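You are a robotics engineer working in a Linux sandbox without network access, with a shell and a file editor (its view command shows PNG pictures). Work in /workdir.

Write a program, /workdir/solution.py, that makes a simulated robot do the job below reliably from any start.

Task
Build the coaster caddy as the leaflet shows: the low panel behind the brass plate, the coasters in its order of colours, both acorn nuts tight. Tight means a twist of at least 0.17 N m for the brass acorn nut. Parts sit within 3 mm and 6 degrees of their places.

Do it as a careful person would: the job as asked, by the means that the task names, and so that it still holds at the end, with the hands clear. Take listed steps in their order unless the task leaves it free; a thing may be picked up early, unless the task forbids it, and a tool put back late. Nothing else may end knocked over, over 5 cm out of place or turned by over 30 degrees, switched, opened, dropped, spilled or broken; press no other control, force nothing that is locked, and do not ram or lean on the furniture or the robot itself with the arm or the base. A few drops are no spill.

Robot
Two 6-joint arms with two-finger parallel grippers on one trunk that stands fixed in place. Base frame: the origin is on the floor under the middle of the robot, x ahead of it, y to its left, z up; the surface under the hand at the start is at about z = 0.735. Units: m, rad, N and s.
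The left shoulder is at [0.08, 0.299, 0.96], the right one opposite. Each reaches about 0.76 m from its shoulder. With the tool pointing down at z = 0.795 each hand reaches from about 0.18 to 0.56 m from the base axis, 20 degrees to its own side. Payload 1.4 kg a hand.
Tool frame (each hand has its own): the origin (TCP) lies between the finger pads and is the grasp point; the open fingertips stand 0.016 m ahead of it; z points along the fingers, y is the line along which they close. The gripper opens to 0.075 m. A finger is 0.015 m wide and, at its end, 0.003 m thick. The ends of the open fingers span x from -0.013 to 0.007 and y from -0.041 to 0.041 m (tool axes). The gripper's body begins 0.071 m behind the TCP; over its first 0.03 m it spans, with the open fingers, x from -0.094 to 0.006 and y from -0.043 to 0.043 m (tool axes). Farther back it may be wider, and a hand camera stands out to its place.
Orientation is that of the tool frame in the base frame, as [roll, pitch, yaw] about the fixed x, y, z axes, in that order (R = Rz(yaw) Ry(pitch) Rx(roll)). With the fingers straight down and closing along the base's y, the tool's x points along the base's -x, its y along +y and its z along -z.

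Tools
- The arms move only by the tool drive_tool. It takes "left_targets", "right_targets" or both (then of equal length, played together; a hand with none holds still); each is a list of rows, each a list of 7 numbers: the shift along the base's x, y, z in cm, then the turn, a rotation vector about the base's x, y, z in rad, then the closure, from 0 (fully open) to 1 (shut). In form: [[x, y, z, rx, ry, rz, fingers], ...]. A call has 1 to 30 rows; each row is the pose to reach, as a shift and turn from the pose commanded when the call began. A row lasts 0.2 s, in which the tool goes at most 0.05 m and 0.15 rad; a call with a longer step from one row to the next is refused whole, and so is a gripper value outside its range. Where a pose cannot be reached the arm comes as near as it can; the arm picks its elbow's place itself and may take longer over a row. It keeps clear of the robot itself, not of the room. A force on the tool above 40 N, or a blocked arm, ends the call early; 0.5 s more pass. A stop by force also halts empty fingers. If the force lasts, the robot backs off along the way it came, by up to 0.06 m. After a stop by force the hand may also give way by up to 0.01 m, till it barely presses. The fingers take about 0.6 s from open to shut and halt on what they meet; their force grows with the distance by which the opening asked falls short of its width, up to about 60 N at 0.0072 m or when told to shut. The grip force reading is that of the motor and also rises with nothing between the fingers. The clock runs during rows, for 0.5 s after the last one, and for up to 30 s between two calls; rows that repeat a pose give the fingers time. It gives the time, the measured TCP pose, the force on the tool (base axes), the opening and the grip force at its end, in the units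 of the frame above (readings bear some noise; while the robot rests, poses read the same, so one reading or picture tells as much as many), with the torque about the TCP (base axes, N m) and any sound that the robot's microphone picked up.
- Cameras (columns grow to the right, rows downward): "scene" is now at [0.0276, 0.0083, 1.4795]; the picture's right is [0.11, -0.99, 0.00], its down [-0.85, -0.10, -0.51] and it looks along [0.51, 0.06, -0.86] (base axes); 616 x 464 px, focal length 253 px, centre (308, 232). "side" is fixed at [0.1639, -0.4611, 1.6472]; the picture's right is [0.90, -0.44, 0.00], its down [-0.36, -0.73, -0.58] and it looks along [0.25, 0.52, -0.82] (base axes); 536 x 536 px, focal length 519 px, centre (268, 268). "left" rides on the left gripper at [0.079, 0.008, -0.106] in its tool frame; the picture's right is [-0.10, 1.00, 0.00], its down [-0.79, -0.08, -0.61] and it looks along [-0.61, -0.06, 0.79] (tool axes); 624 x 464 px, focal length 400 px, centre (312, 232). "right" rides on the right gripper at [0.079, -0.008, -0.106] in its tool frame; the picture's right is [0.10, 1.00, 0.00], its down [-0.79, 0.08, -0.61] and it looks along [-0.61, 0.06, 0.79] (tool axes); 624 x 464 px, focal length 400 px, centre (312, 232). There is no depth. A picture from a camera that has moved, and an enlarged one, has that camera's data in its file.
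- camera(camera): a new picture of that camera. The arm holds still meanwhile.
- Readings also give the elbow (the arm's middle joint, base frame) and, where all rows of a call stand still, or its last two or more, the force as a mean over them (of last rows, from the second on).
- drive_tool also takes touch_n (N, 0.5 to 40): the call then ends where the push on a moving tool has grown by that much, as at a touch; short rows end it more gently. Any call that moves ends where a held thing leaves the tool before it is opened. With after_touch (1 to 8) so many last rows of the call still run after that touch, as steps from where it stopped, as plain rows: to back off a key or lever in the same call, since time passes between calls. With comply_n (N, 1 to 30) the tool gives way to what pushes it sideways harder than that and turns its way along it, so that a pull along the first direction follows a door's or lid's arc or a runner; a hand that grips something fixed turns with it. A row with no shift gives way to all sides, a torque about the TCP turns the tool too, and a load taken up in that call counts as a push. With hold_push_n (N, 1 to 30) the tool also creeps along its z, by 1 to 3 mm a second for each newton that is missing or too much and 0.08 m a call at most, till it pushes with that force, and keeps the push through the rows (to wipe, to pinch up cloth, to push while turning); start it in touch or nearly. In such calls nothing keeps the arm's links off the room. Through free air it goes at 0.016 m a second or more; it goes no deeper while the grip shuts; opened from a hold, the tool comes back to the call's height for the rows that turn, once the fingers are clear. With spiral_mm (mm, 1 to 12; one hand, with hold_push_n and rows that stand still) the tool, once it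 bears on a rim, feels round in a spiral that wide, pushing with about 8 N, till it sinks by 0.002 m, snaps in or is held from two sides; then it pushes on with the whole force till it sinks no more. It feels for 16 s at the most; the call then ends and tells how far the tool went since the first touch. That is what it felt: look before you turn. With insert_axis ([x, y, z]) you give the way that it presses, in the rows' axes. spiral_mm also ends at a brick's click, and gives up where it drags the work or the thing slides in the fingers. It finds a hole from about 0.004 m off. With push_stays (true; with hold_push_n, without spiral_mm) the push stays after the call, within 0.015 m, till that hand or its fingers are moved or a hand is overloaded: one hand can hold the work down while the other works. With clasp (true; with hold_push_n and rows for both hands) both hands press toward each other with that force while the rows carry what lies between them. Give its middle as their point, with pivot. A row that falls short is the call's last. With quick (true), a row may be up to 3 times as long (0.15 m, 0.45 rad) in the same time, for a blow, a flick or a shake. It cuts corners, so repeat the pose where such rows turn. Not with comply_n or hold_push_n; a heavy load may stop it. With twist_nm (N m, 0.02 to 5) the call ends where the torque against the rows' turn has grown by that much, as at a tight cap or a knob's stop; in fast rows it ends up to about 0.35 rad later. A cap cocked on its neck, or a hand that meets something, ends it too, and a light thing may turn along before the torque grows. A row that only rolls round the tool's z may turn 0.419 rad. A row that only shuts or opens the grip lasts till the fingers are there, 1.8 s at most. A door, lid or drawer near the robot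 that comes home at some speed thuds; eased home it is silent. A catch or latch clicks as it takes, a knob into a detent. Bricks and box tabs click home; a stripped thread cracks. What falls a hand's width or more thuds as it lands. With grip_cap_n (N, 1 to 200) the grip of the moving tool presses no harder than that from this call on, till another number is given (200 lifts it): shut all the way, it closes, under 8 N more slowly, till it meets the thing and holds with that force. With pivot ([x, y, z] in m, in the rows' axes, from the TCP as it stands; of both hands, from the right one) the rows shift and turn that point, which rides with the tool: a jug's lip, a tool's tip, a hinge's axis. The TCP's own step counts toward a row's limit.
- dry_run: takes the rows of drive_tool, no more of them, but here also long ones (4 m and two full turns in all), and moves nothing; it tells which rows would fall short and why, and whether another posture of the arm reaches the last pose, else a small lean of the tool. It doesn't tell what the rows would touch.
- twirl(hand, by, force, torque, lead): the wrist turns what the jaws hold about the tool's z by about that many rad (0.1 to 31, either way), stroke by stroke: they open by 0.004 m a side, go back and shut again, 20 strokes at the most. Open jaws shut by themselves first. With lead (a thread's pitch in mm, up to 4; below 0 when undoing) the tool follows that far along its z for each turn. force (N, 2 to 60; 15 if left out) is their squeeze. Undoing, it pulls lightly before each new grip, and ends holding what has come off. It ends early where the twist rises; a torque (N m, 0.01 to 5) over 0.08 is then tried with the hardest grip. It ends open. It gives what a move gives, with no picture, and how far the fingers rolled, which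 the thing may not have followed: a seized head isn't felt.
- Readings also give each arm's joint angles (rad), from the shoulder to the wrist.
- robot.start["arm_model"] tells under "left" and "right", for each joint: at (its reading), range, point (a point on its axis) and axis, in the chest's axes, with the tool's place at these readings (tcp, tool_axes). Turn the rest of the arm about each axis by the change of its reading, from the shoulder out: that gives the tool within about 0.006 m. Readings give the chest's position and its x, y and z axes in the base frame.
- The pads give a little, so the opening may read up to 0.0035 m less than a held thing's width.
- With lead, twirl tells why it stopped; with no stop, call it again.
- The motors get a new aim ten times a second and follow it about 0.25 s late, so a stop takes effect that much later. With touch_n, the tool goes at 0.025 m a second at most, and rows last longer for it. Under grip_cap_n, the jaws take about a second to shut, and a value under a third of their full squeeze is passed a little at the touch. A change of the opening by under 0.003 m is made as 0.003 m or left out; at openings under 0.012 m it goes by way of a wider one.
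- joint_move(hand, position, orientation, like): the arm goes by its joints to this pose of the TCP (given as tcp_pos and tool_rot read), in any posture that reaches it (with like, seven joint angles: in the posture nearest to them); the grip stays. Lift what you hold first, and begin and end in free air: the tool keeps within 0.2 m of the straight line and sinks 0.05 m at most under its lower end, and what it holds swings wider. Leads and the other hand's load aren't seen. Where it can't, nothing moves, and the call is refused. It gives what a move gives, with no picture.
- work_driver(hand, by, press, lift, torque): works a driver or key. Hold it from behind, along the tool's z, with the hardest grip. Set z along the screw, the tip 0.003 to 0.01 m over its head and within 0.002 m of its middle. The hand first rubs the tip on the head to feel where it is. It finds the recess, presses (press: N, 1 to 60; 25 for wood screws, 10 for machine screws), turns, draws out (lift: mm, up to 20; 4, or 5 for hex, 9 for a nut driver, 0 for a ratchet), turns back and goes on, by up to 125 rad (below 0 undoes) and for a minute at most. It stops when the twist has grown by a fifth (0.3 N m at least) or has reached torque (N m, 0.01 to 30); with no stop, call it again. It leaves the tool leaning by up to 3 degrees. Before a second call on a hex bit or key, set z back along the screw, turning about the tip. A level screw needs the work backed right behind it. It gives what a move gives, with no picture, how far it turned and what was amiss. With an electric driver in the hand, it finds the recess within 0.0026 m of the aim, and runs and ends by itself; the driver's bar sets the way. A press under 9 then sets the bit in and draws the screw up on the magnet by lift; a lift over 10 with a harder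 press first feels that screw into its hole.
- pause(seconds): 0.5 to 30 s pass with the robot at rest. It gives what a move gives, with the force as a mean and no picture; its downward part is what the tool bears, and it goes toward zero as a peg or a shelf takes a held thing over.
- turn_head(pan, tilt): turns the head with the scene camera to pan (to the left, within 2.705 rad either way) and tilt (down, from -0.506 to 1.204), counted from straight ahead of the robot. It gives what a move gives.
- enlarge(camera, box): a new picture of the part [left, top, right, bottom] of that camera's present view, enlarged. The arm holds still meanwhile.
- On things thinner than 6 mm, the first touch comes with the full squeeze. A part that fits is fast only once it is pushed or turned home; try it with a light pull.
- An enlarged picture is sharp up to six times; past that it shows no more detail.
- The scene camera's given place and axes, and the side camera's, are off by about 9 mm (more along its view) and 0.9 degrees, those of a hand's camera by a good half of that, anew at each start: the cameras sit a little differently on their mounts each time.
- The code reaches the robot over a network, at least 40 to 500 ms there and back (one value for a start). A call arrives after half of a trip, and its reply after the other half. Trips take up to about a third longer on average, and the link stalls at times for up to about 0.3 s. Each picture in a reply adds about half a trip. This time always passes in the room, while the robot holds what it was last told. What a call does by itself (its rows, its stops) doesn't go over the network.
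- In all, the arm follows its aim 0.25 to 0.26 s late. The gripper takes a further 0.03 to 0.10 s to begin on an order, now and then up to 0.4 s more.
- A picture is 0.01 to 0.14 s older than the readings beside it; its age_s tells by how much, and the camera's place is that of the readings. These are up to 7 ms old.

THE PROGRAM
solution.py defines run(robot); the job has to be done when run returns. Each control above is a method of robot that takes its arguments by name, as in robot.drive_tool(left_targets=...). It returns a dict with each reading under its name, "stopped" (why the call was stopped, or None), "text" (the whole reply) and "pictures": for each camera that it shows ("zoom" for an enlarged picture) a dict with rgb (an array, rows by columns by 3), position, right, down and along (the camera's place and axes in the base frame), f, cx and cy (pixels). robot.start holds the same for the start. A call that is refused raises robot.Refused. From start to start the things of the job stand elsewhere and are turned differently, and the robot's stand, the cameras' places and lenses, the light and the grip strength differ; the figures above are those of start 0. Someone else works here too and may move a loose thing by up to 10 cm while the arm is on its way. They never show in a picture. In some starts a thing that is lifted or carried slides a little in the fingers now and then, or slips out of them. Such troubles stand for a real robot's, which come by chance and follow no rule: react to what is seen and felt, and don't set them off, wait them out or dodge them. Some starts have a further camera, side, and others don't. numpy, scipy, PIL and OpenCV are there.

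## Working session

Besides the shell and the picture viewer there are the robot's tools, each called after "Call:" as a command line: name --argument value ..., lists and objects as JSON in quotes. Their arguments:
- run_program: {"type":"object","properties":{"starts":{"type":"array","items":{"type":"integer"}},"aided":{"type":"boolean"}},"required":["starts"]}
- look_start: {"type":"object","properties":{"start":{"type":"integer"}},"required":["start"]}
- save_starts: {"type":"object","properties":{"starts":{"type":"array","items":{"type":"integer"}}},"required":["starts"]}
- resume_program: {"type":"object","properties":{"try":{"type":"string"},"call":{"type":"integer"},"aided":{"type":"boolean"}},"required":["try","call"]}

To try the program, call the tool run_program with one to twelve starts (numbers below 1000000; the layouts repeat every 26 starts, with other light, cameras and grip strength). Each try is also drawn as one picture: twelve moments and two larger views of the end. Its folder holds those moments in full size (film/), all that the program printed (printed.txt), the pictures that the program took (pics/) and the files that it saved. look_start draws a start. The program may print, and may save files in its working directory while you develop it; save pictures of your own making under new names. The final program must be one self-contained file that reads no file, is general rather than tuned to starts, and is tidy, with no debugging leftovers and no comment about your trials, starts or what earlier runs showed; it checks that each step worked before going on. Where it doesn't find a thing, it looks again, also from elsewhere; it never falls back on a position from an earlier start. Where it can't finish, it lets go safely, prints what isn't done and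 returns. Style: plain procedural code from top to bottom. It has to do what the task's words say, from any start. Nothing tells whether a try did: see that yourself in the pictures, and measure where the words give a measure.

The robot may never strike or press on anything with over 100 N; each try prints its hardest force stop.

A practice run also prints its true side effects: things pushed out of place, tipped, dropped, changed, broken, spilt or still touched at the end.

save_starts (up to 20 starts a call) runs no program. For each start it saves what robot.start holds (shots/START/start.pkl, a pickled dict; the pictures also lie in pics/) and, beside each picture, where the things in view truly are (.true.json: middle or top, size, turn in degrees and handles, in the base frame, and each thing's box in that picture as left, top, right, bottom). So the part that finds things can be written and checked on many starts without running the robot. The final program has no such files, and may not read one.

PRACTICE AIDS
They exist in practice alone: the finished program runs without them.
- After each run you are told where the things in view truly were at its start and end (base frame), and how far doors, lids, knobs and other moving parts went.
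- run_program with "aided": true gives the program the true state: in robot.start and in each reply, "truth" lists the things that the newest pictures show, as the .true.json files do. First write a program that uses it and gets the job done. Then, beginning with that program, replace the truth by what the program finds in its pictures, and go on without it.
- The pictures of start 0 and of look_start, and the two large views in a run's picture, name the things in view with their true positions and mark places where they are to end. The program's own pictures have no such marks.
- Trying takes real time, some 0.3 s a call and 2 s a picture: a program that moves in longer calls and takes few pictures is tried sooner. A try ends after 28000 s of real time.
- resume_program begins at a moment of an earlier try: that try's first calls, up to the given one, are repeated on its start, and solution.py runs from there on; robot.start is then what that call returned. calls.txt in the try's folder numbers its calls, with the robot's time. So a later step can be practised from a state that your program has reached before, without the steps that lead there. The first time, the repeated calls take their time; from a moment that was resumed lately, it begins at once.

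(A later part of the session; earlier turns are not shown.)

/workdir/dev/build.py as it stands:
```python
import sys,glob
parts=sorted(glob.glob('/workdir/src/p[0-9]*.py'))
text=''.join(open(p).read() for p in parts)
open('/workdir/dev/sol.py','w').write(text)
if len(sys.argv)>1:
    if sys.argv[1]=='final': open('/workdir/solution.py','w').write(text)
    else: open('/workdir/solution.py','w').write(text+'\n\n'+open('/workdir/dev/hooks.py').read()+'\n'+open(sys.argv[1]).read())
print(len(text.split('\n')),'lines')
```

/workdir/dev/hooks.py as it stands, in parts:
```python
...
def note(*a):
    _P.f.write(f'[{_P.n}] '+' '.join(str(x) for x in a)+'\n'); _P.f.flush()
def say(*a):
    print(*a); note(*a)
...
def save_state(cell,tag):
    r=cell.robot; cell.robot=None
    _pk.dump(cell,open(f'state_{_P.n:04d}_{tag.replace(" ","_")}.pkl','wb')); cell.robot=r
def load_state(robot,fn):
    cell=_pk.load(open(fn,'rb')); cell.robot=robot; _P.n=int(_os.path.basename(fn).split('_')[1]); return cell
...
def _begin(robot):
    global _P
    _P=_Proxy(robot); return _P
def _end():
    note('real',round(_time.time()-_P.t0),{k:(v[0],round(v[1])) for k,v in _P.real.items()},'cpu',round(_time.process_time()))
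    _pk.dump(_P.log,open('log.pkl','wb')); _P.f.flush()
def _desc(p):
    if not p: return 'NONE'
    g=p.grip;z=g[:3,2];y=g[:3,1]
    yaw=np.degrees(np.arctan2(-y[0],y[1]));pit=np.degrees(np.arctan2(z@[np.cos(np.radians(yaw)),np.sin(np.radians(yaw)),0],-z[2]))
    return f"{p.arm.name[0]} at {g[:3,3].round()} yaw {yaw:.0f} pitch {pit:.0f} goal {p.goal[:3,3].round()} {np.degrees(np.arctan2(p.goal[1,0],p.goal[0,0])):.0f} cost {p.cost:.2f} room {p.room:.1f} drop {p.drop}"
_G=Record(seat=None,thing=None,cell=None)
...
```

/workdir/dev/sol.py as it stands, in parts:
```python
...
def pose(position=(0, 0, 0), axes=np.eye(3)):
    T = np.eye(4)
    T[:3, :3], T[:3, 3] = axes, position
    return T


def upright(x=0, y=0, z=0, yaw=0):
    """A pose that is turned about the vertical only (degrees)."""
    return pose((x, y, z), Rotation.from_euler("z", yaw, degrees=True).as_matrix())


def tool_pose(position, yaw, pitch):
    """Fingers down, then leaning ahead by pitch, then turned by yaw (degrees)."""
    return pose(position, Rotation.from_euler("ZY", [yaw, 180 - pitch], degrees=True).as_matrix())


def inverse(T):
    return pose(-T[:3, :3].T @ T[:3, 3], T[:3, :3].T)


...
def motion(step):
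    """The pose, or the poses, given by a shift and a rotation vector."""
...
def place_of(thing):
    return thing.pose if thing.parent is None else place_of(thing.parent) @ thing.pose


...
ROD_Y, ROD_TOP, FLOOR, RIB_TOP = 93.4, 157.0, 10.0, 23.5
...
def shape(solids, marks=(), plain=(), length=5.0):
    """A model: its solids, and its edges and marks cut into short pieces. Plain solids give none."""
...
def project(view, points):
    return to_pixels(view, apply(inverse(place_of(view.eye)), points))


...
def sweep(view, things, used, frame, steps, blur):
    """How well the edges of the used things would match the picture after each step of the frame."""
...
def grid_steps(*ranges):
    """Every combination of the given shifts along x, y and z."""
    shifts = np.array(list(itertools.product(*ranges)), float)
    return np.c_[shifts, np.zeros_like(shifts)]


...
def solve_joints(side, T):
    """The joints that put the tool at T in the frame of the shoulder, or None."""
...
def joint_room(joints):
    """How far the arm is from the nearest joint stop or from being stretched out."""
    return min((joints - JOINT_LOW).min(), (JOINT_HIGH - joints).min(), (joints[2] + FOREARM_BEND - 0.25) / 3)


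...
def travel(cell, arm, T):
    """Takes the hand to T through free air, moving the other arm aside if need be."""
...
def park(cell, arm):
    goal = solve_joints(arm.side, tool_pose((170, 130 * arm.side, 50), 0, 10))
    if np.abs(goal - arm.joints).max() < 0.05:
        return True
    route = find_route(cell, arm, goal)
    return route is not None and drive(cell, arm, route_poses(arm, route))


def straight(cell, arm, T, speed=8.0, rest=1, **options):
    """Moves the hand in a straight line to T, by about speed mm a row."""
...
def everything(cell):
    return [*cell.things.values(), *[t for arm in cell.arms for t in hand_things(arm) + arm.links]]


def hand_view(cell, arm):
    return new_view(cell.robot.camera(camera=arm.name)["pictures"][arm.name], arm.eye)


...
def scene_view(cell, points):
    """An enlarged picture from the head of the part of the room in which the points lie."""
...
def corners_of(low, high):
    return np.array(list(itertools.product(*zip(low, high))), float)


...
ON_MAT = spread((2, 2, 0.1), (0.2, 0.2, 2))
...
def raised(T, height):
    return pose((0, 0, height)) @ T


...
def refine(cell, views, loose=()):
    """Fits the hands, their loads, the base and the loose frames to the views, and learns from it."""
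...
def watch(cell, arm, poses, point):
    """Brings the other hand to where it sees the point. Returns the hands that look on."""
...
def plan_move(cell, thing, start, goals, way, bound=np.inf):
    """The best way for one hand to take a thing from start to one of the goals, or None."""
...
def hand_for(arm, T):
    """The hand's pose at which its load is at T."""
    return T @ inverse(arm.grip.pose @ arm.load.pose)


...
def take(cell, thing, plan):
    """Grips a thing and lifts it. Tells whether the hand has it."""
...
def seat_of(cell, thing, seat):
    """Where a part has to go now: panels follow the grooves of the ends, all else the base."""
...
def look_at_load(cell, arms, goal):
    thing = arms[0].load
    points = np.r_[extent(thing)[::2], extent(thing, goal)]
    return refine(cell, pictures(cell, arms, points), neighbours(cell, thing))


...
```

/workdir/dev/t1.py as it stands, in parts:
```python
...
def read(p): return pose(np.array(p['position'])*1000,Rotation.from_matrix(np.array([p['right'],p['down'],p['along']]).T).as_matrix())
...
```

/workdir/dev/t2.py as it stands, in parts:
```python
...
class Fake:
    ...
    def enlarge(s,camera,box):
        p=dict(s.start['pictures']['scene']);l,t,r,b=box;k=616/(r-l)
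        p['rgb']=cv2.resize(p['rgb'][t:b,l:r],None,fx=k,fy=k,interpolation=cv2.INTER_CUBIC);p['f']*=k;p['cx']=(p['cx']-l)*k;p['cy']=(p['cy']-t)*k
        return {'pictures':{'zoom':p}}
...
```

```bash
cd /workdir; tail -40 runs/010_start24/trace.txt | cut -c1-260
```

```text
[186] look board:146/0.95 base:217/0.72 low panel:113/0.62 rel [ 0.1   0.79  0.75 -0.1  -0.    0.  ] base [ 0.09 -0.35 -0.06]
[186] INSERT low panel True [ 0.1   0.79  0.75 -0.1  -0.    0.  ]
[186] low panel True
[186] PLAN first black coaster r at [-10.   0.  81.] yaw -0 pitch 35 goal [  0. -13.  10.] -0 cost 0.91 room 7.2 drop 0
  #187 t353.4 r30  F[-2.0, -1.9, 0.1] Mz0.04 gap 16.0 0.0  
[189] look board:244/0.69 base:179/0.72 first black coaster:46/0.61 rel  base [ 0.06 -0.33 -0.04]
  #190 t355.6 r3  F[0.2, 0.2, 0.5] Mz0.0 gap 16.0 0.1  
[190]    ->  err [-0.25 -0.05 -1.08  0.28  0.08 -0.03]
  #191 t357.3 r5  F[-0.7, 0.1, 0.5] Mz0.02 gap 16.0 0.0  
[191]    ->  err [ 2.14 -0.48  1.74  0.09  0.08  0.02]
  #192 t358.3 r2  F[-0.7, 0.5, 0.3] Mz0.05 gap 16.0 0.0  
[192]    ->  err [-0.32  0.18  0.19  0.12 -0.03  0.15]
  #193 t359.5 r2  F[-0.6, -0.2, 0.0] Mz-0.03 gap 5.0 50.2  
  #194 t362.4 r11  F[-1.3, -1.3, -1.4] Mz0.02 gap 5.0 50.0  
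[194]    ->  err [-0.64 -0.65 -0.53  0.11  0.11 -0.01]
[194] TAKE first black coaster True
  #195 t366.5 r16  F[3.2, 1.0, 1.2] Mz-0.01 gap 5.0 50.7  
[197] look board:112/0.93 base:333/0.68 first black coaster:131/0.77 rel [ -0.37   1.88 108.37   0.5   -0.05   0.3 ] base [ 0.04 -0.3  -0.12] grip [ 0.16 -0.02  1.13 -0.08 -0.37 -0.04]
  #198 t370.8 r12  F[0.6, 0.0, 0.4] Mz0.03 gap 5.0 50.2  
[198]    ->  rel [ 0.8   0.13 21.33  0.05 -0.49  0.4 ]
[200] look board:57/0.81 base:404/0.76 first black coaster:77/0.68 rel [ 0.81 -0.9  22.45 -0.16 -0.57  0.07] base [ 0.08 -0.29 -0.11] grip [-0.41 -0.11  0.26  0.23 -0.46  0.04]
  #201 t373.2 r4  F[-2.5, -0.4, -0.7] Mz0.01 gap 5.0 50.4  
[201]    ->  rel [ 0.44 -0.58 16.62 -0.19 -0.02 -0.2 ]
  #202 t374.6 r4  F[0.3, -0.4, -0.4] Mz0.0 gap 5.0 50.0  
[202]    ->  rel [ 0.12 -0.53  7.7  -0.23  0.2  -0.18]
[202] ENTER True
  #203 t375.8 r3  F[-0.7, 0.3, 2.2] Mz0.02 gap 5.0 50.0  
[203]    ->  rel [ 2.22  0.2  -0.26 -0.08 -0.21 -0.18]
  #204 t377.3 r4  F[-1.4, 0.4, -0.5] Mz0.02 gap 13.0 0.1  
  #205 t378.9 r5  F[-2.3, 0.0, -0.3] Mz0.01 gap 13.0 0.0  
[205]    ->  err [ 0.16  0.12  0.56  0.04  0.12 -0.04]
[207] look board:102/0.93 base:435/0.69 first black coaster:86/0.66 rel [ 1.91  0.06  0.1  -0.12  0.09 -0.24] base [ 0.08 -0.33 -0.1 ]
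[207] INSERT first black coaster True [ 1.91  0.06  0.1  -0.12  0.09 -0.24]
[207] first black coaster True
[207] PLAN second black coaster r at [-30.   0.  81.] yaw -0 pitch 55 goal [ 0. 13. 10.] -0 cost 1.77 room 7.6 drop 0
  #208 t384.6 r18  F[-1.3, -2.1, 0.3] Mz0.02 gap 16.0 0.0  
[210] look board:75/0.84 base:0/0.00 second black coaster:39/0.54 rel  base [ 0.08 -0.33 -0.1 ]
[210] TAKE second black coaster False
[210] second black coaster False
[210] real 759 {'drive_tool': (126, 585), 'turn_head': (1, 2), 'camera': (52, 70), 'enlarge': (31, 34)} cpu 68
```

```bash
cd /workdir; head -120 runs/010_start0/trace.txt | cut -c1-240
```

```text
  #1 t3.2 l11  F[1.2, -0.5, 0.0] Mz0.0 gap 75.0 0.0  
  #2 t5.0 r5  F[1.0, -0.5, 1.4] Mz-0.03 gap 75.0 0.1  
  #3 t6.4 turn_head {'pan': 0, 'tilt': 1.0} F[0.6, -0.6, -0.1] Mz-0.03 gap 75.0 0.0  
  #6 t11.6 l12  F[0.7, -0.3, 0.6] Mz-0.05 gap 75.0 0.1  
  #8 t18.8 l13  F[2.7, 0.4, 0.7] Mz0.02 gap 75.0 0.1  
  #10 t25.0 l13  F[0.8, -0.3, 0.9] Mz0.01 gap 75.0 0.0  
  #12 t33.0 l30  F[-0.8, 0.6, -0.5] Mz0.01 gap 75.0 0.1  
  #13 t34.0 l1  F[-0.5, 0.9, 0.0] Mz0.02 gap 75.0 0.1  
  #15 t38.1 l11  F[-0.5, -0.5, 0.1] Mz0.04 gap 75.0 0.0  
  #17 t42.7 l14  F[1.9, -0.8, 0.0] Mz0.0 gap 75.0 0.0  
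  #19 t48.0 l16  F[0.5, -1.2, 0.2] Mz0.05 gap 75.0 0.1  
  #20 t53.0 r20  F[1.0, -0.4, -0.5] Mz0.0 gap 75.0 0.0  
  #22 t59.9 r14  F[1.0, -0.2, 0.7] Mz-0.01 gap 75.0 0.1  
  #24 t66.8 r13  F[-2.5, -0.3, -1.5] Mz-0.03 gap 75.0 0.1  
  #26 t76.5 r30  F[-2.2, -0.9, -0.4] Mz-0.01 gap 75.0 0.1  
  #27 t77.6 r1  F[-0.1, -0.2, -0.9] Mz-0.01 gap 75.0 0.0  
  #29 t81.5 r11  F[-1.6, -0.3, -0.8] Mz0.0 gap 75.0 0.1  
  #31 t86.1 r14  F[0.2, 2.0, -0.3] Mz-0.04 gap 75.0 0.2  
  #33 t92.9 r23  F[-0.3, 0.2, -1.2] Mz0.02 gap 75.0 0.0  
[33] PLAN right end r at [  0.   0. 105.] yaw -0 pitch 45 goal [  0. -93.  10.] 0 cost 0.59 room 8.0 drop 0
  #34 t98.1 r20  F[-1.0, -1.3, -0.3] Mz-0.01 gap 25.2 0.0  
[36] look board:131/0.95 base:125/0.82 right end:129/0.82 rel  base [0.07 0.1  0.04]
  #37 t101.0 r3  F[-1.0, -0.6, -0.3] Mz0.01 gap 25.2 0.0  
[37]    ->  err [-0.97 -0.13 -0.63 -0.06 -0.1   0.09]
  #38 t103.2 r7  F[0.1, 0.4, 1.0] Mz0.01 gap 25.2 0.1  
[38]    ->  err [ 0.59  0.59 -0.26  0.03  0.1  -0.04]
  #39 t104.6 r2  F[-0.3, -0.6, 2.0] Mz0.0 gap 15.6 59.5  
  #40 t107.6 r11  F[-0.3, -0.3, -1.7] Mz-0.02 gap 15.6 59.8  
[40]    ->  err [ 4.45 -0.5   1.69  0.11  0.62 -0.16]
[40] TAKE right end True
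  #41 t110.6 r10  F[-2.0, -2.0, -3.3] Mz0.02 gap 15.6 60.0  
  #42 t116.0 l21  F[0.2, 0.0, -0.2] Mz0.01 gap 75.0 0.1  
[45] look board:208/0.95 base:98/0.94 right end:163/0.81 rel [  0.23   0.3  169.17   0.28   0.35   0.59] base [0.06 0.43 0.  ] grip [-0.97  0.01  0.4   0.02  0.35 -0.1 ]
  #46 t119.5 r3  F[0.8, 0.4, -0.1] Mz0.03 gap 15.6 59.7  
[46]    ->  rel [ -1.52  -1.63 152.96  -0.52   0.26  -0.04]
[49] look board:215/0.94 base:100/0.92 right end:167/0.81 rel [ -0.8   -2.66 152.57  -0.63   0.23  -0.1 ] base [ 0.11  0.39 -0.  ] grip [-1.67 -0.01  0.89  0.    0.24 -0.07]
  #50 t123.0 r3  F[0.3, -0.3, -0.7] Mz0.03 gap 15.6 59.7  
[50]    ->  rel [  0.42   0.23 150.74  -0.28  -0.11  -0.16]
  #51 t124.8 r5  F[1.5, 2.3, -1.7] Mz0.01 gap 15.6 59.9  
[51]    ->  rel [  0.96  -0.43 140.34   0.27  -0.23  -0.14]
[51] ENTER True
  #52 t127.7 r10  F[-1.8, -0.1, 5.8] Mz0.0 gap 15.6 60.0  
[52]    ->  rel [ 18.    -0.07 103.96   0.3   -4.01  -0.95]
  #53 t131.7 r16  F[0.8, -0.5, 1.4] Mz-0.01 gap 15.6 60.0  
[53]    ->  rel [ 9.48  3.54 31.09  0.87 -1.96 -0.6 ]
[56] look board:186/0.99 base:162/0.55 right end:153/0.80 rel [ 1.25  0.2  33.39  0.75  3.66 -1.  ] base [ 0.46  0.59 -0.16] grip [-2.2   0.03 -0.01  0.04  6.14 -0.  ]
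  #57 t136.1 r7  F[2.6, 0.0, 1.8] Mz-0.12 gap 15.6 60.4  
[57]    ->  rel [-4.87 -0.83  7.61 -0.24 -1.49  0.57]
  #58 t137.5 r3  F[-0.4, -0.5, 0.9] Mz-0.05 gap 15.6 60.5  
[58]    ->  rel [-4.26 -1.47  0.8  -0.34  0.02  0.39]
  #59 t139.2 r4  F[0.3, 1.4, -0.3] Mz0.02 gap 22.6 0.0  
  #60 t141.2 r6  F[-0.3, -0.4, -1.8] Mz0.0 gap 22.6 0.1  
[60]    ->  err [-0.03  0.85  0.76 -0.11 -0.14  0.11]
[63] look board:185/0.98 base:197/0.89 right end:122/0.82 rel [-1.4  -0.91 -0.07 -0.02  0.23  0.67] base [-2.25 -0.72 -0.96]
[63] INSERT right end True [-1.4  -0.91 -0.07 -0.02  0.23  0.67]
[63] right end True
[63] PLAN left end r at [  0.   0. 105.] yaw -0 pitch 30 goal [-108.  -10.    0.] 90 cost 0.45 room 8.0 drop 0
  #64 t149.6 r9  F[-2.1, -0.9, 0.0] Mz-0.02 gap 25.6 0.0  
[66] look board:143/0.92 base:154/0.80 left end:149/0.89 rel  base [-2.33 -0.63 -0.93]
  #67 t152.7 r3  F[0.4, -0.3, 0.8] Mz0.01 gap 25.6 0.1  
[67]    ->  err [ 0.23  0.09 -0.27  0.01 -0.18 -0.1 ]
  #68 t155.0 r7  F[0.8, 0.4, 0.2] Mz-0.03 gap 25.6 0.1  
[68]    ->  err [ 1.   -0.51 -0.19 -0.12  0.28  0.02]
  #69 t156.4 r2  F[-0.1, 0.6, 0.4] Mz-0.03 gap 15.6 60.1  
  #70 t159.2 r10  F[0.2, -0.1, -1.5] Mz0.04 gap 15.6 60.2  
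[70]    ->  err [ 3.06 -0.37  2.7   0.24  0.58 -0.12]
[70] TAKE left end True
  #71 t164.1 l20  F[1.0, 0.8, 0.7] Mz-0.03 gap 75.0 0.0  
  #72 t170.6 r25  F[0.3, -0.1, -0.6] Mz0.02 gap 15.6 60.5  
  #73 t172.6 r6  F[0.1, -0.1, -0.8] Mz0.04 gap 15.6 59.9  
[73]    ->  err [-1.07  0.3  -0.99 -0.27 -0.41 -0.01]
[75] look board:160/0.79 base:406/0.85 left end:153/0.81 rel  base [-2.35 -0.95 -1.07] grip [-2.29 -0.01  0.23  0.02 -0.35  0.11]
  #76 t175.6 r3  F[0.3, 0.6, -0.1] Mz0.01 gap 15.6 59.6  
[76]    ->  err [-0.36 -0.09  0.92  0.19  0.2  -0.05]
  #77 t177.0 r3  F[0.0, -0.2, 5.1] Mz0.01 gap 15.6 60.0  
[77]    ->  err [-1.48  0.48 -1.18 -0.04  0.27  0.02]
  #78 t178.6 r4  F[-0.9, 0.0, 0.3] Mz0.01 gap 22.6 0.0  
  #79 t180.6 r6  F[-0.8, -0.4, -1.0] Mz0.0 gap 22.6 0.1  
[79]    ->  err [ 0.68 -0.18  1.7  -0.06  0.01 -0.1 ]
[79] PLAN left end l at [  0.   0. 105.] yaw 180 pitch 30 goal [-1. 92. 10.] 179 cost 0.52 room 7.9 drop 0
  #80 t187.7 r29  F[1.3, -0.8, 1.1] Mz-0.03 gap 22.6 0.0  
  #81 t193.4 l24  F[0.7, -0.7, 0.3] Mz0.03 gap 25.2 0.1  
[83] look board:152/0.90 base:263/0.80 left end:155/0.85 rel  base [-2.09 -0.76 -0.92]
  #84 t196.3 l3  F[-0.5, -0.4, 0.7] Mz-0.02 gap 25.2 0.0  
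[84]    ->  err [-0.69  0.62  0.74  0.02  0.18  0.13]
  #85 t198.3 l6  F[-0.4, -0.5, 0.9] Mz-0.02 gap 25.2 0.1  
[85]    ->  err [ 0.72 -0.13 -1.07 -0.08 -0.14  0.01]
  #86 t199.5 l2  F[-1.8, -0.2, 0.7] Mz-0.05 gap 25.2 0.0  
[86]    ->  err [ 0.33  0.18 -0.32  0.11 -0.13 -0.17]
  #87 t200.9 l2  F[1.1, 0.8, 0.4] Mz-0.03 gap 15.6 60.3  
  #88 t203.7 l10  F[-0.7, 1.0, -1.5] Mz-0.01 gap 15.6 60.4  
[88]    ->  err [ 0.09  0.51  1.53  0.2   0.12 -0.1 ]
[88] TAKE left end True
  #89 t209.8 l24  F[-3.3, 1.5, -2.1] Mz-0.02 gap 15.6 60.3  
  #90 t216.3 r27  F[-1.5, -1.1, -0.6] Mz0.02 gap 75.0 0.0  
[93] look board:319/0.92 base:161/0.86 left end:229/0.71 rel [  0.73  -1.42 167.7   -0.26  -0.31  -0.34] base [-2.25 -0.81 -1.07] grip [-1.17  0.08  0.36  0.05  0.18  0.18]
  #94 t220.1 l3  F[0.3, -0.9, -0.8] Mz0.0 gap 15.6 59.9  
[94]    ->  rel [  0.99  -0.55 152.55  -0.05  -0.11   0.15]
[97] look board:309/0.92 base:149/0.87 left end:231/0.70 rel [  0.81  -0.45 152.27  -0.08  -0.08   0.04] base [-2.15 -0.85 -1.  ] grip [-1.12  0.1   0.32  0.02  0.15  0.16]
  #98 t223.5 l2  F[0.9, 0.4, -0.7] Mz0.01 gap 15.6 60.1  
[98]    ->  rel [ -0.52   0.09 151.2   -0.01   0.12  -0.03]
  #99 t225.3 l5  F[0.7, -1.0, -0.1] Mz0.0 gap 15.6 60.1  
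[99]    ->  rel [ -0.54   0.13 140.5   -0.07  -0.04  -0.04]
[99] ENTER True
  #100 t228.2 l10  F[-3.5, 0.7, 8.9] Mz0.0 gap 15.6 60.2  
[100]    ->  rel [-18.58  -0.02 101.13  -0.31   3.69   0.27]
  #101 t232.2 l16  F[0.5, 0.0, 2.2] Mz0.01 gap 15.6 60.0  
[101]    ->  rel [-8.22  1.7  25.96  0.39  1.32  0.56]
[104] look board:261/0.89 base:271/0.52 left end:203/0.66 rel [-0.72  1.01 28.11  0.35 -2.94  1.13] base [-1.81 -0.49 -1.36] grip [-1.76  0.16 -0.84  0.07  4.65  0.04]
  #105 t236.6 l7  F[3.2, 1.0, 0.0] Mz0.06 gap 15.6 59.8  
[105]    ->  rel [ 1.9   0.74  7.03  0.21  1.48 -0.33]
  #106 t238.0 l3  F[-1.3, 0.0, -0.3] Mz0.03 gap 15.6 60.0  
[106]    ->  rel [ 2.88 -0.16  1.08  0.03  0.21 -0.32]
  #107 t239.7 l4  F[0.1, 0.5, 0.4] Mz0.01 gap 22.6 0.1  
  #108 t241.7 l6  F[0.5, -0.1, -1.5] Mz0.0 gap 22.6 0.1  
[108]    ->  err [ 2.04  0.9   2.86 -0.11  0.12  0.05]
[111] look board:269/0.93 base:272/0.76 left end:223/0.75 rel [ 0.76 -0.26  0.35  0.08 -0.03 -0.99] base [-3.6   0.1  -0.46]
[111] INSERT left end True [ 0.76 -0.26  0.35  0.08 -0.03 -0.99]
[111] left end True
[111] PLAN tall panel l at [ 0.  0. 58.] yaw -90 pitch 35 goal [47. -0. 10.] -0 cost 0.74 room 7.4 drop 0
```

View /workdir/runs/010_start24/o_0210.jpg

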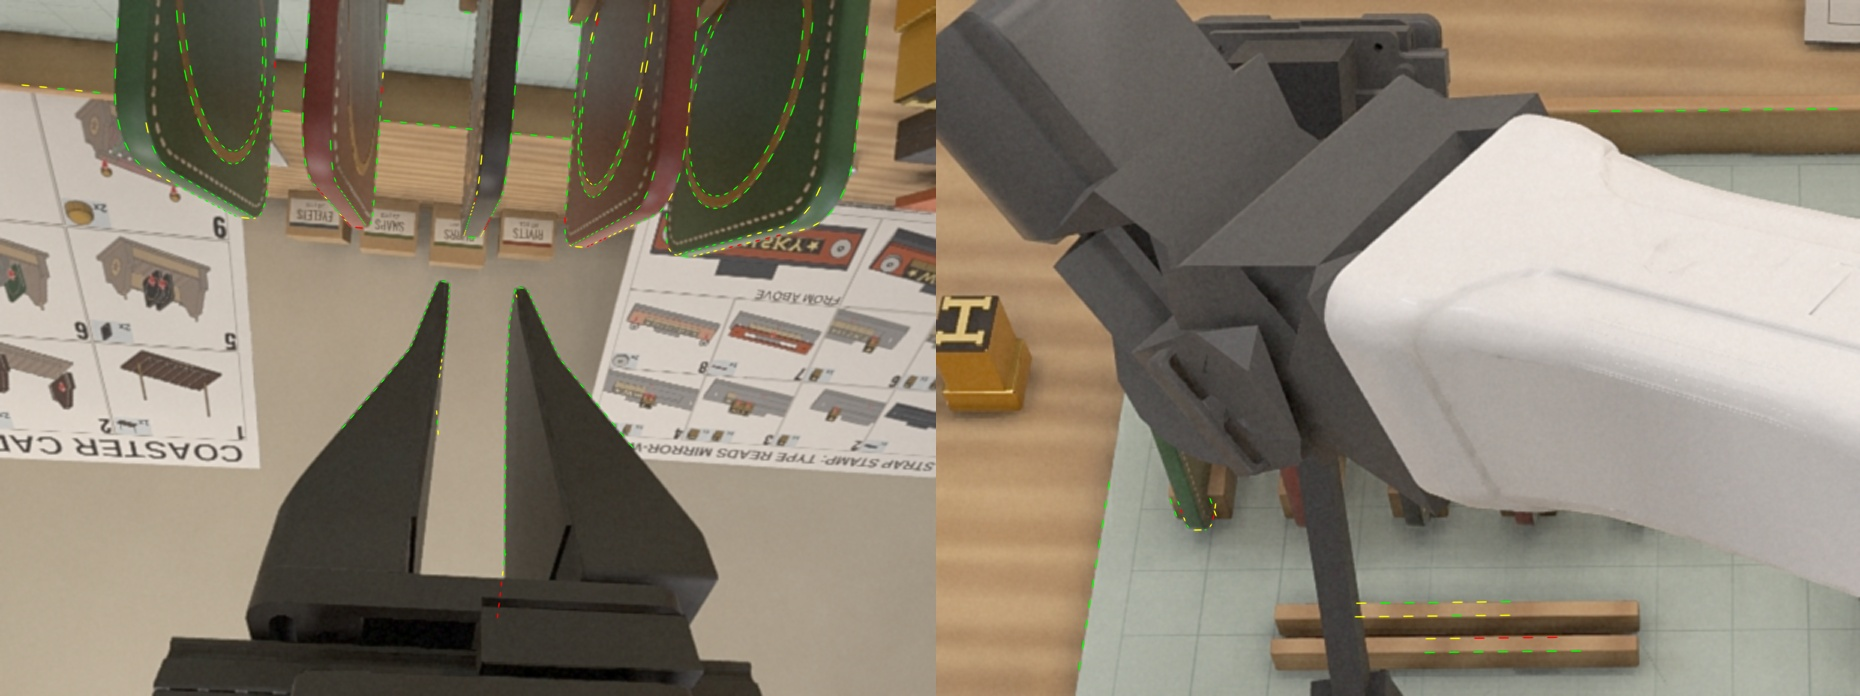

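```bash
cd /workdir; for r in 009_start2 010_start24 008_start2; do echo == $r; awk '/PLAN tall/{exit} {print}' runs/$r/trace.txt | grep -E "PLAN|ENTER|INSERT" -A7 | grep -E "PLAN|ENTER|INSERT|rel \[|#" | awk '/ENTER/{p=1} /INSERT/{print;p=0} /PLAN/{print} p{print}' | cut -c1-220; done
```

```text
== 009_start2
[32] PLAN right end r at [  0.   0. 105.] yaw -0 pitch 40 goal [  0. -93.  10.] 0 cost 0.54 room 7.9 drop 0
[53] ENTER [ 0.63 -0.28  0.   -0.08 -0.09 -0.05]
  #54 t140.6 r7  F[0.5, 0.7, -0.2] Mz0.0 gap 15.7 51.7  
[54]    ->  rel [  0.16  -0.3  110.95   0.01  -0.02  -0.08]
  #55 t143.2 r8  F[0.3, -0.2, 0.3] Mz-0.04 gap 15.7 52.1  
[55]    ->  rel [ 0.03  0.03 70.91  0.01 -0.03 -0.01]
  #56 t146.2 r10  F[-0.4, 0.6, -0.3] Mz0.01 gap 15.7 51.9  
[56]    ->  rel [ 0.59  0.21 18.95  0.02 -0.16  0.05]
[59] look board:211/0.96 base:224/0.89 right end:161/0.71 rel [ 0.02  2.27 18.41  0.91  0.47  0.61] base [-0.1  -0.12 -0.09] grip [-1.44 -0.04 -0.75 -1.14  0.49  0.35]
[65] INSERT right end True [ 0.48 -0.66 -0.   -0.12  0.16 -0.48]
[65] PLAN left end r at [  0.   0. 105.] yaw -0 pitch 30 goal [-108.   20.    0.] 90 cost 0.45 room 8.0 drop 0
[81] PLAN left end l at [  0.   0. 105.] yaw 180 pitch 50 goal [ 0. 93. 10.] 180 cost 0.72 room 7.8 drop 0
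[102] ENTER [-0.17  0.08  0.    0.06  0.03 -0.15]
  #103 t247.8 l7  F[1.0, 0.0, -0.6] Mz0.01 gap 15.7 51.8  
[103]    ->  rel [  0.07  -0.77 110.07  -0.12   0.06  -0.26]
  #104 t250.4 l8  F[0.0, -0.4, -0.6] Mz0.03 gap 15.7 51.8  
[104]    ->  rel [ 0.01  0.19 70.67 -0.2   0.07 -0.32]
  #105 t253.4 l10  F[0.5, -0.3, -0.3] Mz0.02 gap 15.7 52.0  
[105]    ->  rel [ 0.39 -0.05 18.07  0.15 -0.17  0.18]
[108] look board:218/0.87 base:121/0.93 left end:115/0.82 rel [ 0.6   0.19 18.01  0.34 -0.13  0.04] base [-0.14 -0.39 -0.03] grip [ 0.89 -0.19 -0.58 -0.12 -0.07  0.09]
[114] INSERT left end True [-0.19  0.6   0.15  0.16 -0.1   0.45]
== 010_start24
[32] PLAN right end r at [  0.   0. 105.] yaw -0 pitch 35 goal [  0. -93.  10.] 0 cost 0.56 room 7.3 drop 0
[51] ENTER True
  #52 t119.7 r10  F[-1.8, -0.4, 3.6] Mz0.02 gap 15.8 49.9  
[52]    ->  rel [ 8.08  1.11 94.94  0.1  -1.44 -0.14]
  #53 t123.2 r14  F[1.0, 0.2, 2.7] Mz-0.01 gap 15.8 50.5  
[53]    ->  rel [ 7.51  0.49 23.46  0.15 -1.48 -0.01]
[56] look board:258/0.95 base:296/0.73 right end:221/0.69 rel [-1.06  0.1  24.76  0.07  2.01 -0.01] base [ 1.18 -0.32  0.35] grip [ 0.88 -0.01 -0.83  0.03  3.74 -0.12]
  #57 t126.4 r5  F[2.5, 0.5, -0.1] Mz0.01 gap 15.8 49.7  
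[57]    ->  rel [-0.86  0.44  4.64  0.06 -1.15  0.  ]
[63] INSERT right end True [ 0.68 -0.08 -0.2   0.02  0.01  0.38]
[63] PLAN left end r at [  0.   0. 105.] yaw -0 pitch 30 goal [-108.   50.    0.] 90 cost 0.45 room 8.0 drop 0
[80] PLAN left end l at [  0.   0. 105.] yaw 180 pitch 55 goal [ 0. 93. 10.] -180 cost 0.98 room 7.6 drop 0
[106] ENTER True
  #107 t218.8 l10  F[0.6, -0.2, -1.5] Mz-0.01 gap 15.8 50.0  
[107]    ->  rel [ 0.79 -0.23 92.04  0.12 -0.16  0.17]
  #108 t222.3 l14  F[1.2, -0.9, -0.1] Mz0.01 gap 15.8 50.3  
[108]    ->  rel [-0.53 -0.24 19.41  0.08  0.25  0.05]
[111] look board:187/0.84 base:168/0.87 left end:128/0.84 rel [-0.5   0.08 19.7   0.14  0.65  0.07] base [ 0.   -0.33 -0.05] grip [ 1.06 -0.07  0.8   0.02 -0.32 -0.04]
  #112 t225.1 l4  F[-1.5, -0.5, 1.4] Mz0.0 gap 15.8 50.1  
[112]    ->  rel [ 0.94 -0.39  5.97  0.02 -0.32 -0.13]
[118] INSERT left end True [ 0.02 -0.01  0.07 -0.03  0.1  -0.07]
== 008_start2
```

View /workdir/runs/010_start0/o_0056.jpg

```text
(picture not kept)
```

```bash
cd /workdir/dev; cat t4.py | head -40; cat > t9.py <<'E'
from sol import *
import pickle
np.set_printoptions(precision=2,suppress=True,linewidth=200)
for bx,by in [(450,57),(500,7),(500,-43),(500,-93),(500,-143)]:
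  for ry in (-93.4,93.4):
    for side in (1,-1):
        sh=pose((60,300*side,960))
        P=np.array([bx,by+ry,744+147+7.5])
        out=[]
        for pitch in (0,10,15,20,25,30,35,40,45,50,60):
            ok=[]
            for yaw in range(-180,180,5):
                T=tool_pose(P,yaw,pitch)@pose((0,0,-12))
                j=solve_joints(side,inverse(sh)@T)
                if j is not None and joint_room(j)>0.05: ok.append(yaw)
            out.append(f"{pitch}:{len(ok)*5}"+(f"[{min(ok)},{max(ok)}]" if ok else ''))
        print(bx,by,ry,'L' if side>0 else 'R',' '.join(out))
E
python3 t9.py
```

```text
import pickle,time,sys
from sol import *
np.set_printoptions(precision=2,suppress=True,linewidth=200)
st=pickle.load(open('/workdir/shots/2/start.pkl','rb'))
def desc(p):
    if not p: return 'NONE'
    g=p.grip;z=g[:3,2];y=g[:3,1]
    yaw=np.degrees(np.arctan2(-y[0],y[1]));pit=np.degrees(np.arctan2(z@[np.cos(np.radians(yaw)),np.sin(np.radians(yaw)),0],-z[2]))
    return f"{p.arm.name[0]} at {g[:3,3].round()} yaw {yaw:.0f} pitch {pit:.0f} goal {p.goal[:3,3].round()} {np.degrees(np.arctan2(p.goal[1,0],p.goal[0,0])):.0f} cost {p.cost:.2f} room {p.room:.1f} drop {p.drop}"
if __name__=='__main__':
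  for bx,by in[(450,57),(500,7),(500,-43),(500,-93),(500,-143)][::int(sys.argv[1])]:
    cell=new_cell(Record(start=st));cell.body.pose=upright(-bx,-by,-744)
    for a in cell.arms: a.stand=cell.body.pose@a.shoulder
    K=cell.things;print('board',bx,by)
    for n,g in assembly().items():
        for k in range(2):
            t=time.time();p=plan_part(cell,K[n],g);print('  ',n,desc(p),'%.1fs'%(time.time()-t))
            if p is None or p.way.mouth: break
            K[n].pose=p.goal
        K[n].pose=g
450 57 -93.4 L 0:0 10:0 15:0 20:105[-90,10] 25:130[-105,20] 30:140[-110,25] 35:145[-110,30] 40:150[-115,30] 45:155[-115,35] 50:155[-115,35] 60:155[-115,35]
450 57 -93.4 R 0:95[-85,150] 10:225[-75,145] 15:195[-60,130] 20:190[-60,125] 25:185[-55,125] 30:180[-55,120] 35:175[-50,120] 40:175[-50,120] 45:170[-50,115] 50:170[-50,115] 60:165[-45,115]
450 57 93.4 L 0:240[-140,95] 10:235[-135,95] 15:225[-130,90] 20:225[-130,90] 25:215[-125,85] 30:205[-120,80] 35:200[-120,75] 40:190[-115,70] 45:185[-110,70] 50:180[-110,65] 60:170[-105,60]
450 57 93.4 R 0:0 10:0 15:0 20:0 25:0 30:0 35:45[30,70] 40:80[10,85] 45:95[5,95] 50:105[0,100] 60:120[-10,105]
500 7 -93.4 L 0:0 10:0 15:0 20:0 25:0 30:0 35:65[-70,-10] 40:90[-85,0] 45:105[-90,10] 50:115[-95,15] 60:125[-100,20]
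500 7 -93.4 R 0:45[-90,145] 10:0 15:165[-55,105] 20:165[-55,105] 25:170[-55,110] 30:165[-55,105] 35:165[-55,105] 40:165[-55,105] 45:165[-55,105] 50:165[-55,105] 60:160[-50,105]
500 7 93.4 L 0:60[-140,95] 10:175[-110,60] 15:175[-110,60] 20:175[-110,60] 25:175[-110,60] 30:175[-110,60] 35:170[-105,60] 40:165[-105,55] 45:165[-105,55] 50:165[-105,55] 60:160[-100,55]
500 7 93.4 R 0:0 10:0 15:0 20:0 25:0 30:0 35:50[20,65] 40:80[5,80] 45:100[-5,90] 50:110[-10,95] 60:120[-15,100]
500 -43 -93.4 L 0:0 10:0 15:0 20:0 25:0 30:0 35:0 40:45[-65,-25] 45:75[-80,-10] 50:85[-85,-5] 60:105[-95,5]
500 -43 -93.4 R 0:95[-95,140] 10:230[-90,135] 15:200[-75,120] 20:190[-70,115] 25:185[-70,110] 30:180[-65,110] 35:175[-65,105] 40:175[-65,105] 45:175[-65,105] 50:165[-60,100] 60:165[-60,100]
500 -43 93.4 L 0:0 10:0 15:70[-60,5] 20:125[-90,30] 25:145[-100,40] 30:155[-105,45] 35:155[-105,45] 40:155[-105,45] 45:155[-105,45] 50:155[-105,45] 60:155[-105,45]
500 -43 93.4 R 0:0 10:0 15:0 20:0 25:0 30:70[5,70] 35:100[-10,85] 40:110[-15,90] 45:120[-20,95] 50:130[-25,100] 60:135[-25,105]
500 -93 -93.4 L 0:0 10:0 15:0 20:0 25:0 30:0 35:0 40:0 45:0 50:50[-70,-25] 60:90[-90,-5]
500 -93 -93.4 R 0:145[-105,130] 10:235[-100,130] 15:225[-95,125] 20:205[-85,115] 25:195[-80,110] 30:185[-75,105] 35:185[-75,105] 40:180[-75,100] 45:175[-70,100] 50:175[-70,100] 60:165[-65,95]
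500 -93 93.4 L 0:0 10:0 15:0 20:25[-45,-25] 25:95[-80,10] 30:120[-90,25] 35:130[-95,30] 40:135[-100,30] 45:140[-100,35] 50:145[-105,35] 60:145[-105,35]
500 -93 93.4 R 0:0 10:0 15:0 20:25[25,45] 25:95[-10,80] 30:115[-20,90] 35:130[-30,95] 40:135[-30,100] 45:140[-35,100] 50:145[-35,105] 60:145[-35,105]
500 -143 -93.4 L 0:0 10:0 15:0 20:0 25:0 30:0 35:0 40:0 45:0 50:0 60:50[-75,-30]
500 -143 -93.4 R 0:190[-110,125] 10:230[-105,120] 15:230[-105,120] 20:215[-95,115] 25:200[-90,105] 30:195[-85,105] 35:190[-85,100] 40:180[-80,95] 45:180[-80,95] 50:175[-75,95] 60:165[-70,90]
500 -143 93.4 L 0:0 10:0 15:0 20:0 25:0 30:70[-70,-5] 35:100[-85,10] 40:110[-90,15] 45:120[-95,20] 50:130[-100,25] 60:135[-105,25]
500 -143 93.4 R 0:0 10:0 15:65[0,60] 20:125[-30,90] 25:145[-40,100] 30:155[-45,105] 35:155[-45,105] 40:155[-45,105] 45:155[-45,105] 50:155[-45,105] 60:155[-45,105]
```

```bash
cd /workdir/dev; cat > e4.py <<'E'
RESUME='/workdir/runs/010_start0/state_0347_handle.pkl'
def nut_grip(yaw,pitch): return tool_pose((0,0,7.5),yaw,pitch)@pose((0,0,-12))
def find_nuts(cell):
    nut=cell.things['right nut'];out=[]
    view=scene_view(cell,corners_of((-90,-380,0),(130,-240,20)))
    steps=grid_steps(np.arange(-120,121,2),np.arange(-60,61,2),[0])
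    nut.pose=upright(20,-310);others=[t for t in everything(cell) if t.name!='left nut']
    s=sweep(view,others,[nut],nut,steps,1.5)
    for k in range(3):
        b=s.argmax();note('nut peak',steps[b,:2],s[b]);out.append(upright(20,-310)@motion(steps[b]));s[np.linalg.norm(steps[:,:2]-steps[b,:2],axis=1)<22]=-1
    cell.things['right nut'].pose,cell.things['left nut'].pose=out[:2]
    refine(cell,[view],[(cell.things[n],ON_MAT) for n in('right nut','left nut')])
def run(robot):
    robot=_begin(robot)
    try:
        cell=load_state(robot,RESUME)
        for a in cell.arms: park(cell,a)
        find_nuts(cell)
        nut=cell.things['right nut'];arm=cell.arms[1]
        seat=upright(0,-ROD_Y,147)
        way=Record(width=25,grips=[(nut_grip(y,30),0) for y in range(-60,61,15)],mouth=10,entry=(0,0,20),drops=[0],turns=[0],play=ON_MAT)
        plan=plan_move(cell,nut,place_of(nut),[place_of(cell.things['base'])@seat@upright(yaw=y) for y in range(-180,180,15)],way)
        if plan is None:
            plan=Record(arm=arm,grip=nut_grip(0,30),way=way)
        note(plan.grip, getattr(plan,'room',None))
        say('take',take(cell,nut,plan))
        g=plan.grip;y=g[:3,1];gy=np.degrees(np.arctan2(-y[0],y[1]))
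        seat=seat@upright(yaw=80-gy)
        _G.thing,_G.seat=nut,seat
        mouth=raised(seat_of(cell,nut,seat),10)
        travel(cell,arm,hand_for(arm,raised(mouth,25)))
        arms=watch(cell,arm,[hand_for(arm,raised(mouth,5)@upright(yaw=-a)) for a in (0,50,100)],mouth[:3,3])
        look_at_load(cell,arms,mouth)
        for lv in (7,2.5):
            straight(cell,arm,hand_for(arm,raised(seat_of(cell,nut,seat),10+lv)))
            look_at_load(cell,arms,mouth)
        for w in arms: 
            px=project(hand_view(cell,w),place_of(nut)[None,:3,3])[0]
            robot.enlarge(camera=w.name,box=[int(x) for x in (max(px[0]-60,0),max(px[1]-45,0),px[0]+60,px[1]+45)])
        save_state(cell,'over')
        for lv in (-1,-4,-7):
            straight(cell,arm,hand_for(arm,raised(seat_of(cell,nut,seat),10+lv)),speed=3,touching=True)
        look_at_load(cell,arms,mouth)
        save_state(cell,'on')
    except Exception:
        say(_tb.format_exc())
    _end()
E
python3 build.py e4.py
```

```text
1343 lines
```

Call:
resume_program --try "010_start0" --call 347

```text
start 0: the program ran to its end; ended at 702 s after 6 calls; force stops 0; side effects: none; picture: runs/011_start0/film.png
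truly, at the start (base frame, m): walnut caddy end middle [0.48, -0.113, 0.806], turned 90.0 degrees; walnut caddy end middle [0.48, -0.183, 0.806], turned 90.0 degrees; tall leather panel middle [0.405, 0.302, 0.776], turned -90.0 degrees; low leather panel middle [0.35, 0.302, 0.762], turned -90.0 degrees; small burgundy coaster middle [0.49, 0.281, 0.789], turned -90.0 degrees; small green coaster middle [0.49, 0.392, 0.789], turned -90.0 degrees; small black coaster middle [0.49, 0.207, 0.789], turned -90.0 degrees; small black coaster middle [0.49, 0.318, 0.789], turned -90.0 degrees; small green coaster middle [0.49, 0.244, 0.789], turned -90.0 degrees; small burgundy coaster middle [0.49, 0.355, 0.789], turned -90.0 degrees; caddy handle middle [0.36, -0.153, 0.76], turned -90.0 degrees; brass acorn nut middle [0.435, -0.253, 0.754], turned -90.0 degrees; brass acorn nut middle [0.5, -0.253, 0.754], turned -90.0 degrees; caddy base middle [0.45, 0.057, 0.822], turned -90.0 degrees; brass letter h type middle [0.52, 0.478, 0.754], turned 0.0 degrees; caddy project board middle [0.45, 0.057, 0.752], turned -90.0 degrees
truly, at the end (base frame, m): walnut caddy end middle [0.448, 0.151, 0.816], turned -91.0 degrees; walnut caddy end middle [0.445, -0.037, 0.816], turned 91.0 degrees; tall leather panel middle [0.497, 0.057, 0.786], turned -91.0 degrees; low leather panel middle [0.396, 0.06, 0.772], turned -91.0 degrees; small burgundy coaster middle [0.447, -0.008, 0.799], turned -91.0 degrees; small green coaster middle [0.448, 0.096, 0.799], turned -91.0 degrees; small black coaster middle [0.447, 0.044, 0.799], turned -91.0 degrees; small black coaster middle [0.447, 0.07, 0.799], turned -91.0 degrees; small green coaster middle [0.446, 0.018, 0.799], turned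 -91.0 degrees; small burgundy coaster middle [0.45, 0.122, 0.799], turned -91.0 degrees; caddy handle middle [0.446, 0.056, 0.885], turned -91.0 degrees; brass acorn nut middle [0.435, -0.253, 0.754], turned -90.0 degrees; brass acorn nut middle [0.456, -0.217, 0.754], turned -93.0 degrees; caddy base middle [0.447, 0.057, 0.822], turned -91.0 degrees; caddy project board middle [0.45, 0.057, 0.752], turned -90.0 degrees; caddy leaflet middle [0.776, -0.017, 0.868], turned -82.0 degrees
take False
Traceback (most recent call last):
  File "solution.py", line 1460, in run
    travel(cell,arm,hand_for(arm,raised(mouth,25)))
                    ~~~~~~~~^^^^^^^^^^^^^^^^^^^^^^
  File "solution.py", line 1195, in hand_for
    return T @ inverse(arm.grip.pose @ arm.load.pose)
                                       ^^^^^^^^^^^^^
AttributeError: 'NoneType' object has no attribute 'pose'
```

```bash
cd /workdir/runs/011_start0; cut -c1-220 trace.txt; ls . pics | head -60; cd ../../dev; python3 - <<'E'
import cv2,glob,numpy as np
fs=sorted(glob.glob('/workdir/runs/011_start0/o_*.jpg'))
ims=[cv2.imread(f) for f in fs];w=max(i.shape[1] for i in ims)
im=np.vstack([np.pad(i,((0,0),(0,w-i.shape[1]),(0,0))) for i in ims]);cv2.imwrite('/tmp/m.png',cv2.resize(im,None,fx=.75,fy=.75,interpolation=cv2.INTER_AREA))
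E
```

```text
  #348 t689.0 l24  F[1.6, 0.5, 0.1] Mz-0.03 gap 33.2 0.1  
  #349 t694.3 r21  F[0.2, 0.8, 0.6] Mz-0.01 gap 75.0 0.1  
[350] nut peak [30.  0.] 0.9524413
[350] nut peak [-34.   0.] 0.9063904
[350] nut peak [-98.  46.] 0.16249213
[350] look board:182/0.69 base:0/0.00 right nut:26/0.88 left nut:26/0.92 rel  base [-3.58 -0.26 -0.63]
[350] [[-0.87  0.    0.5  -6.  ]
 [ 0.    1.    0.    0.  ]
 [-0.5   0.   -0.87 17.89]
 [ 0.    0.    0.    1.  ]] None
  #351 t701.1 r20  F[-0.5, -0.5, 1.4] Mz0.03 gap 34.2 0.0  
[353] look board:242/0.70 base:0/0.00 right nut:50/0.00 rel  base [-3.58 -0.26 -0.63]
[353] TAKE right nut False
[353] take False
[353] Traceback (most recent call last):
  File "solution.py", line 1460, in run
    travel(cell,arm,hand_for(arm,raised(mouth,25)))
                    ~~~~~~~~^^^^^^^^^^^^^^^^^^^^^^
  File "solution.py", line 1195, in hand_for
    return T @ inverse(arm.grip.pose @ arm.load.pose)
                                       ^^^^^^^^^^^^^
AttributeError: 'NoneType' object has no attribute 'pose'

[353] real 26 {'drive_tool': (3, 19), 'enlarge': (2, 2), 'camera': (1, 1)} cpu 4
.:
calls.txt
film
film.png
log.pkl
o_0350.jpg
o_0353.jpg
pics
printed.txt
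solution.py
trace.txt

pics:
395_zoom.json
395_zoom.png
398_zoom.json
398_zoom.png
400_right.json
400_right.png
401_zoom.json
401_zoom.png
```

View /tmp/m.png

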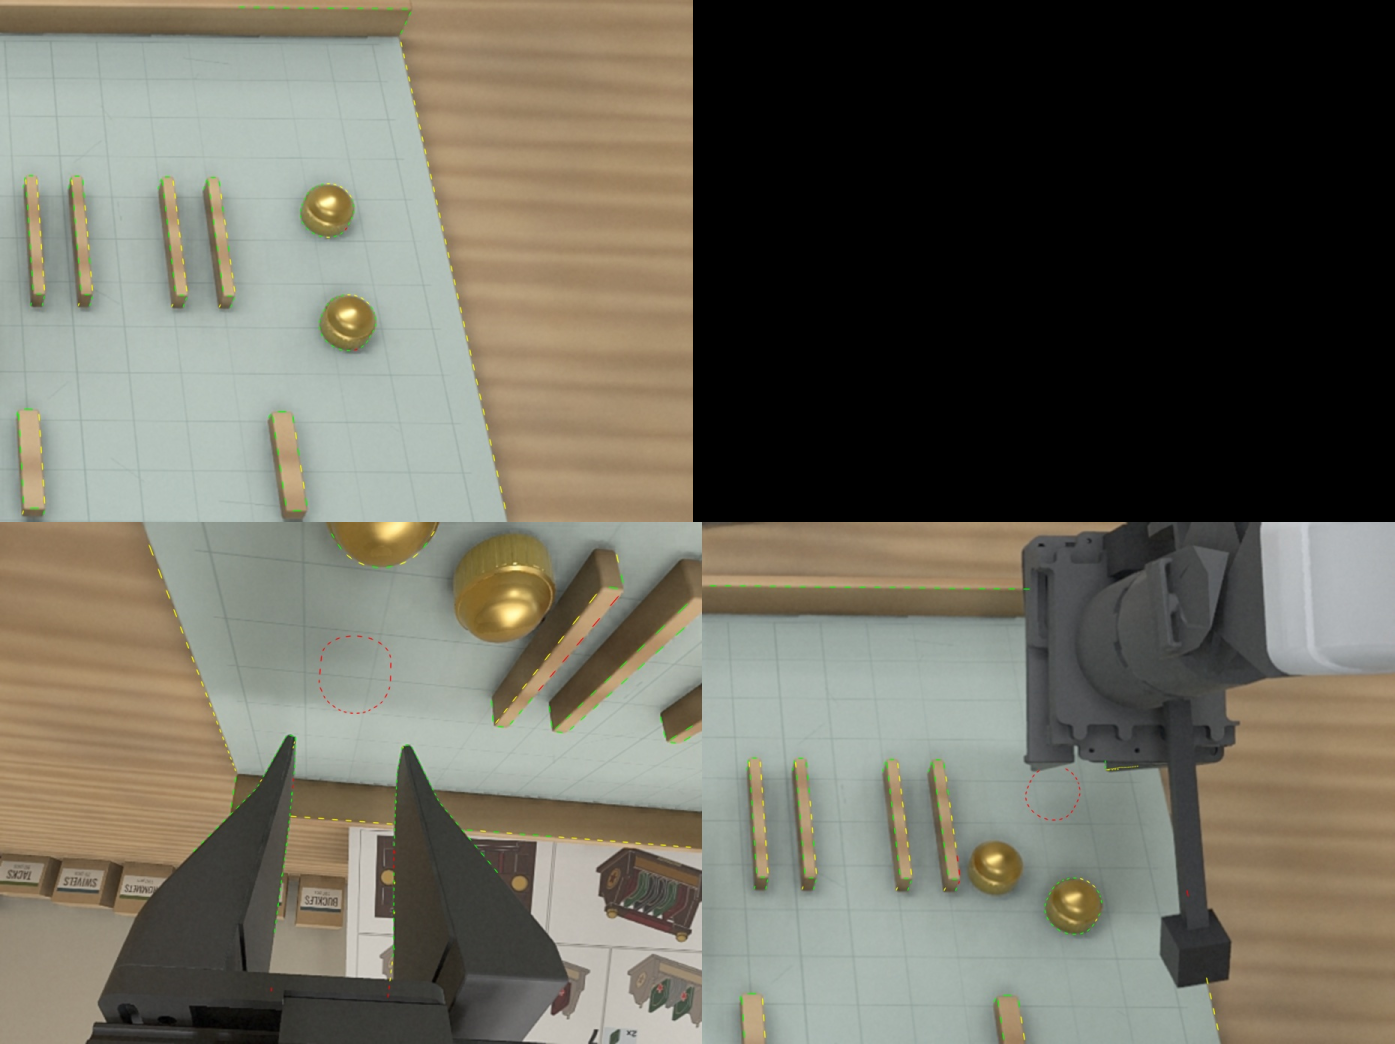

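```bash
cd /workdir/dev; python3 - <<'E'
s=open('e4.py').read()
s=s.replace("(0,0,7.5)","(0,0,8.5)")
a=s.index("        for a in cell.arms: park");b=s.index("        g=plan.grip")
s=s[:a]+"""        arm=cell.arms[1];seat=upright(0,-ROD_Y,147)
        for k in range(2):
            for a in cell.arms: park(cell,a)
            find_nuts(cell)
            nut=max([cell.things['right nut'],cell.things['left nut']],key=lambda t:t.pose[0,3])
            way=Record(width=25,grips=[(nut_grip(y,30),0) for y in range(-90,121,15)],mouth=10,entry=(0,0,20),drops=[0],turns=[0],play=ON_MAT)
            plan=plan_move(cell,nut,place_of(nut),[place_of(cell.things['base'])@seat@upright(yaw=y) for y in range(-180,180,30)],way)
            note(_desc(plan))
            if take(cell,nut,plan): break
"""+s[b:]
open('e4.py','w').write(s)
E
python3 build.py e4.py
```

```text
1343 lines
```

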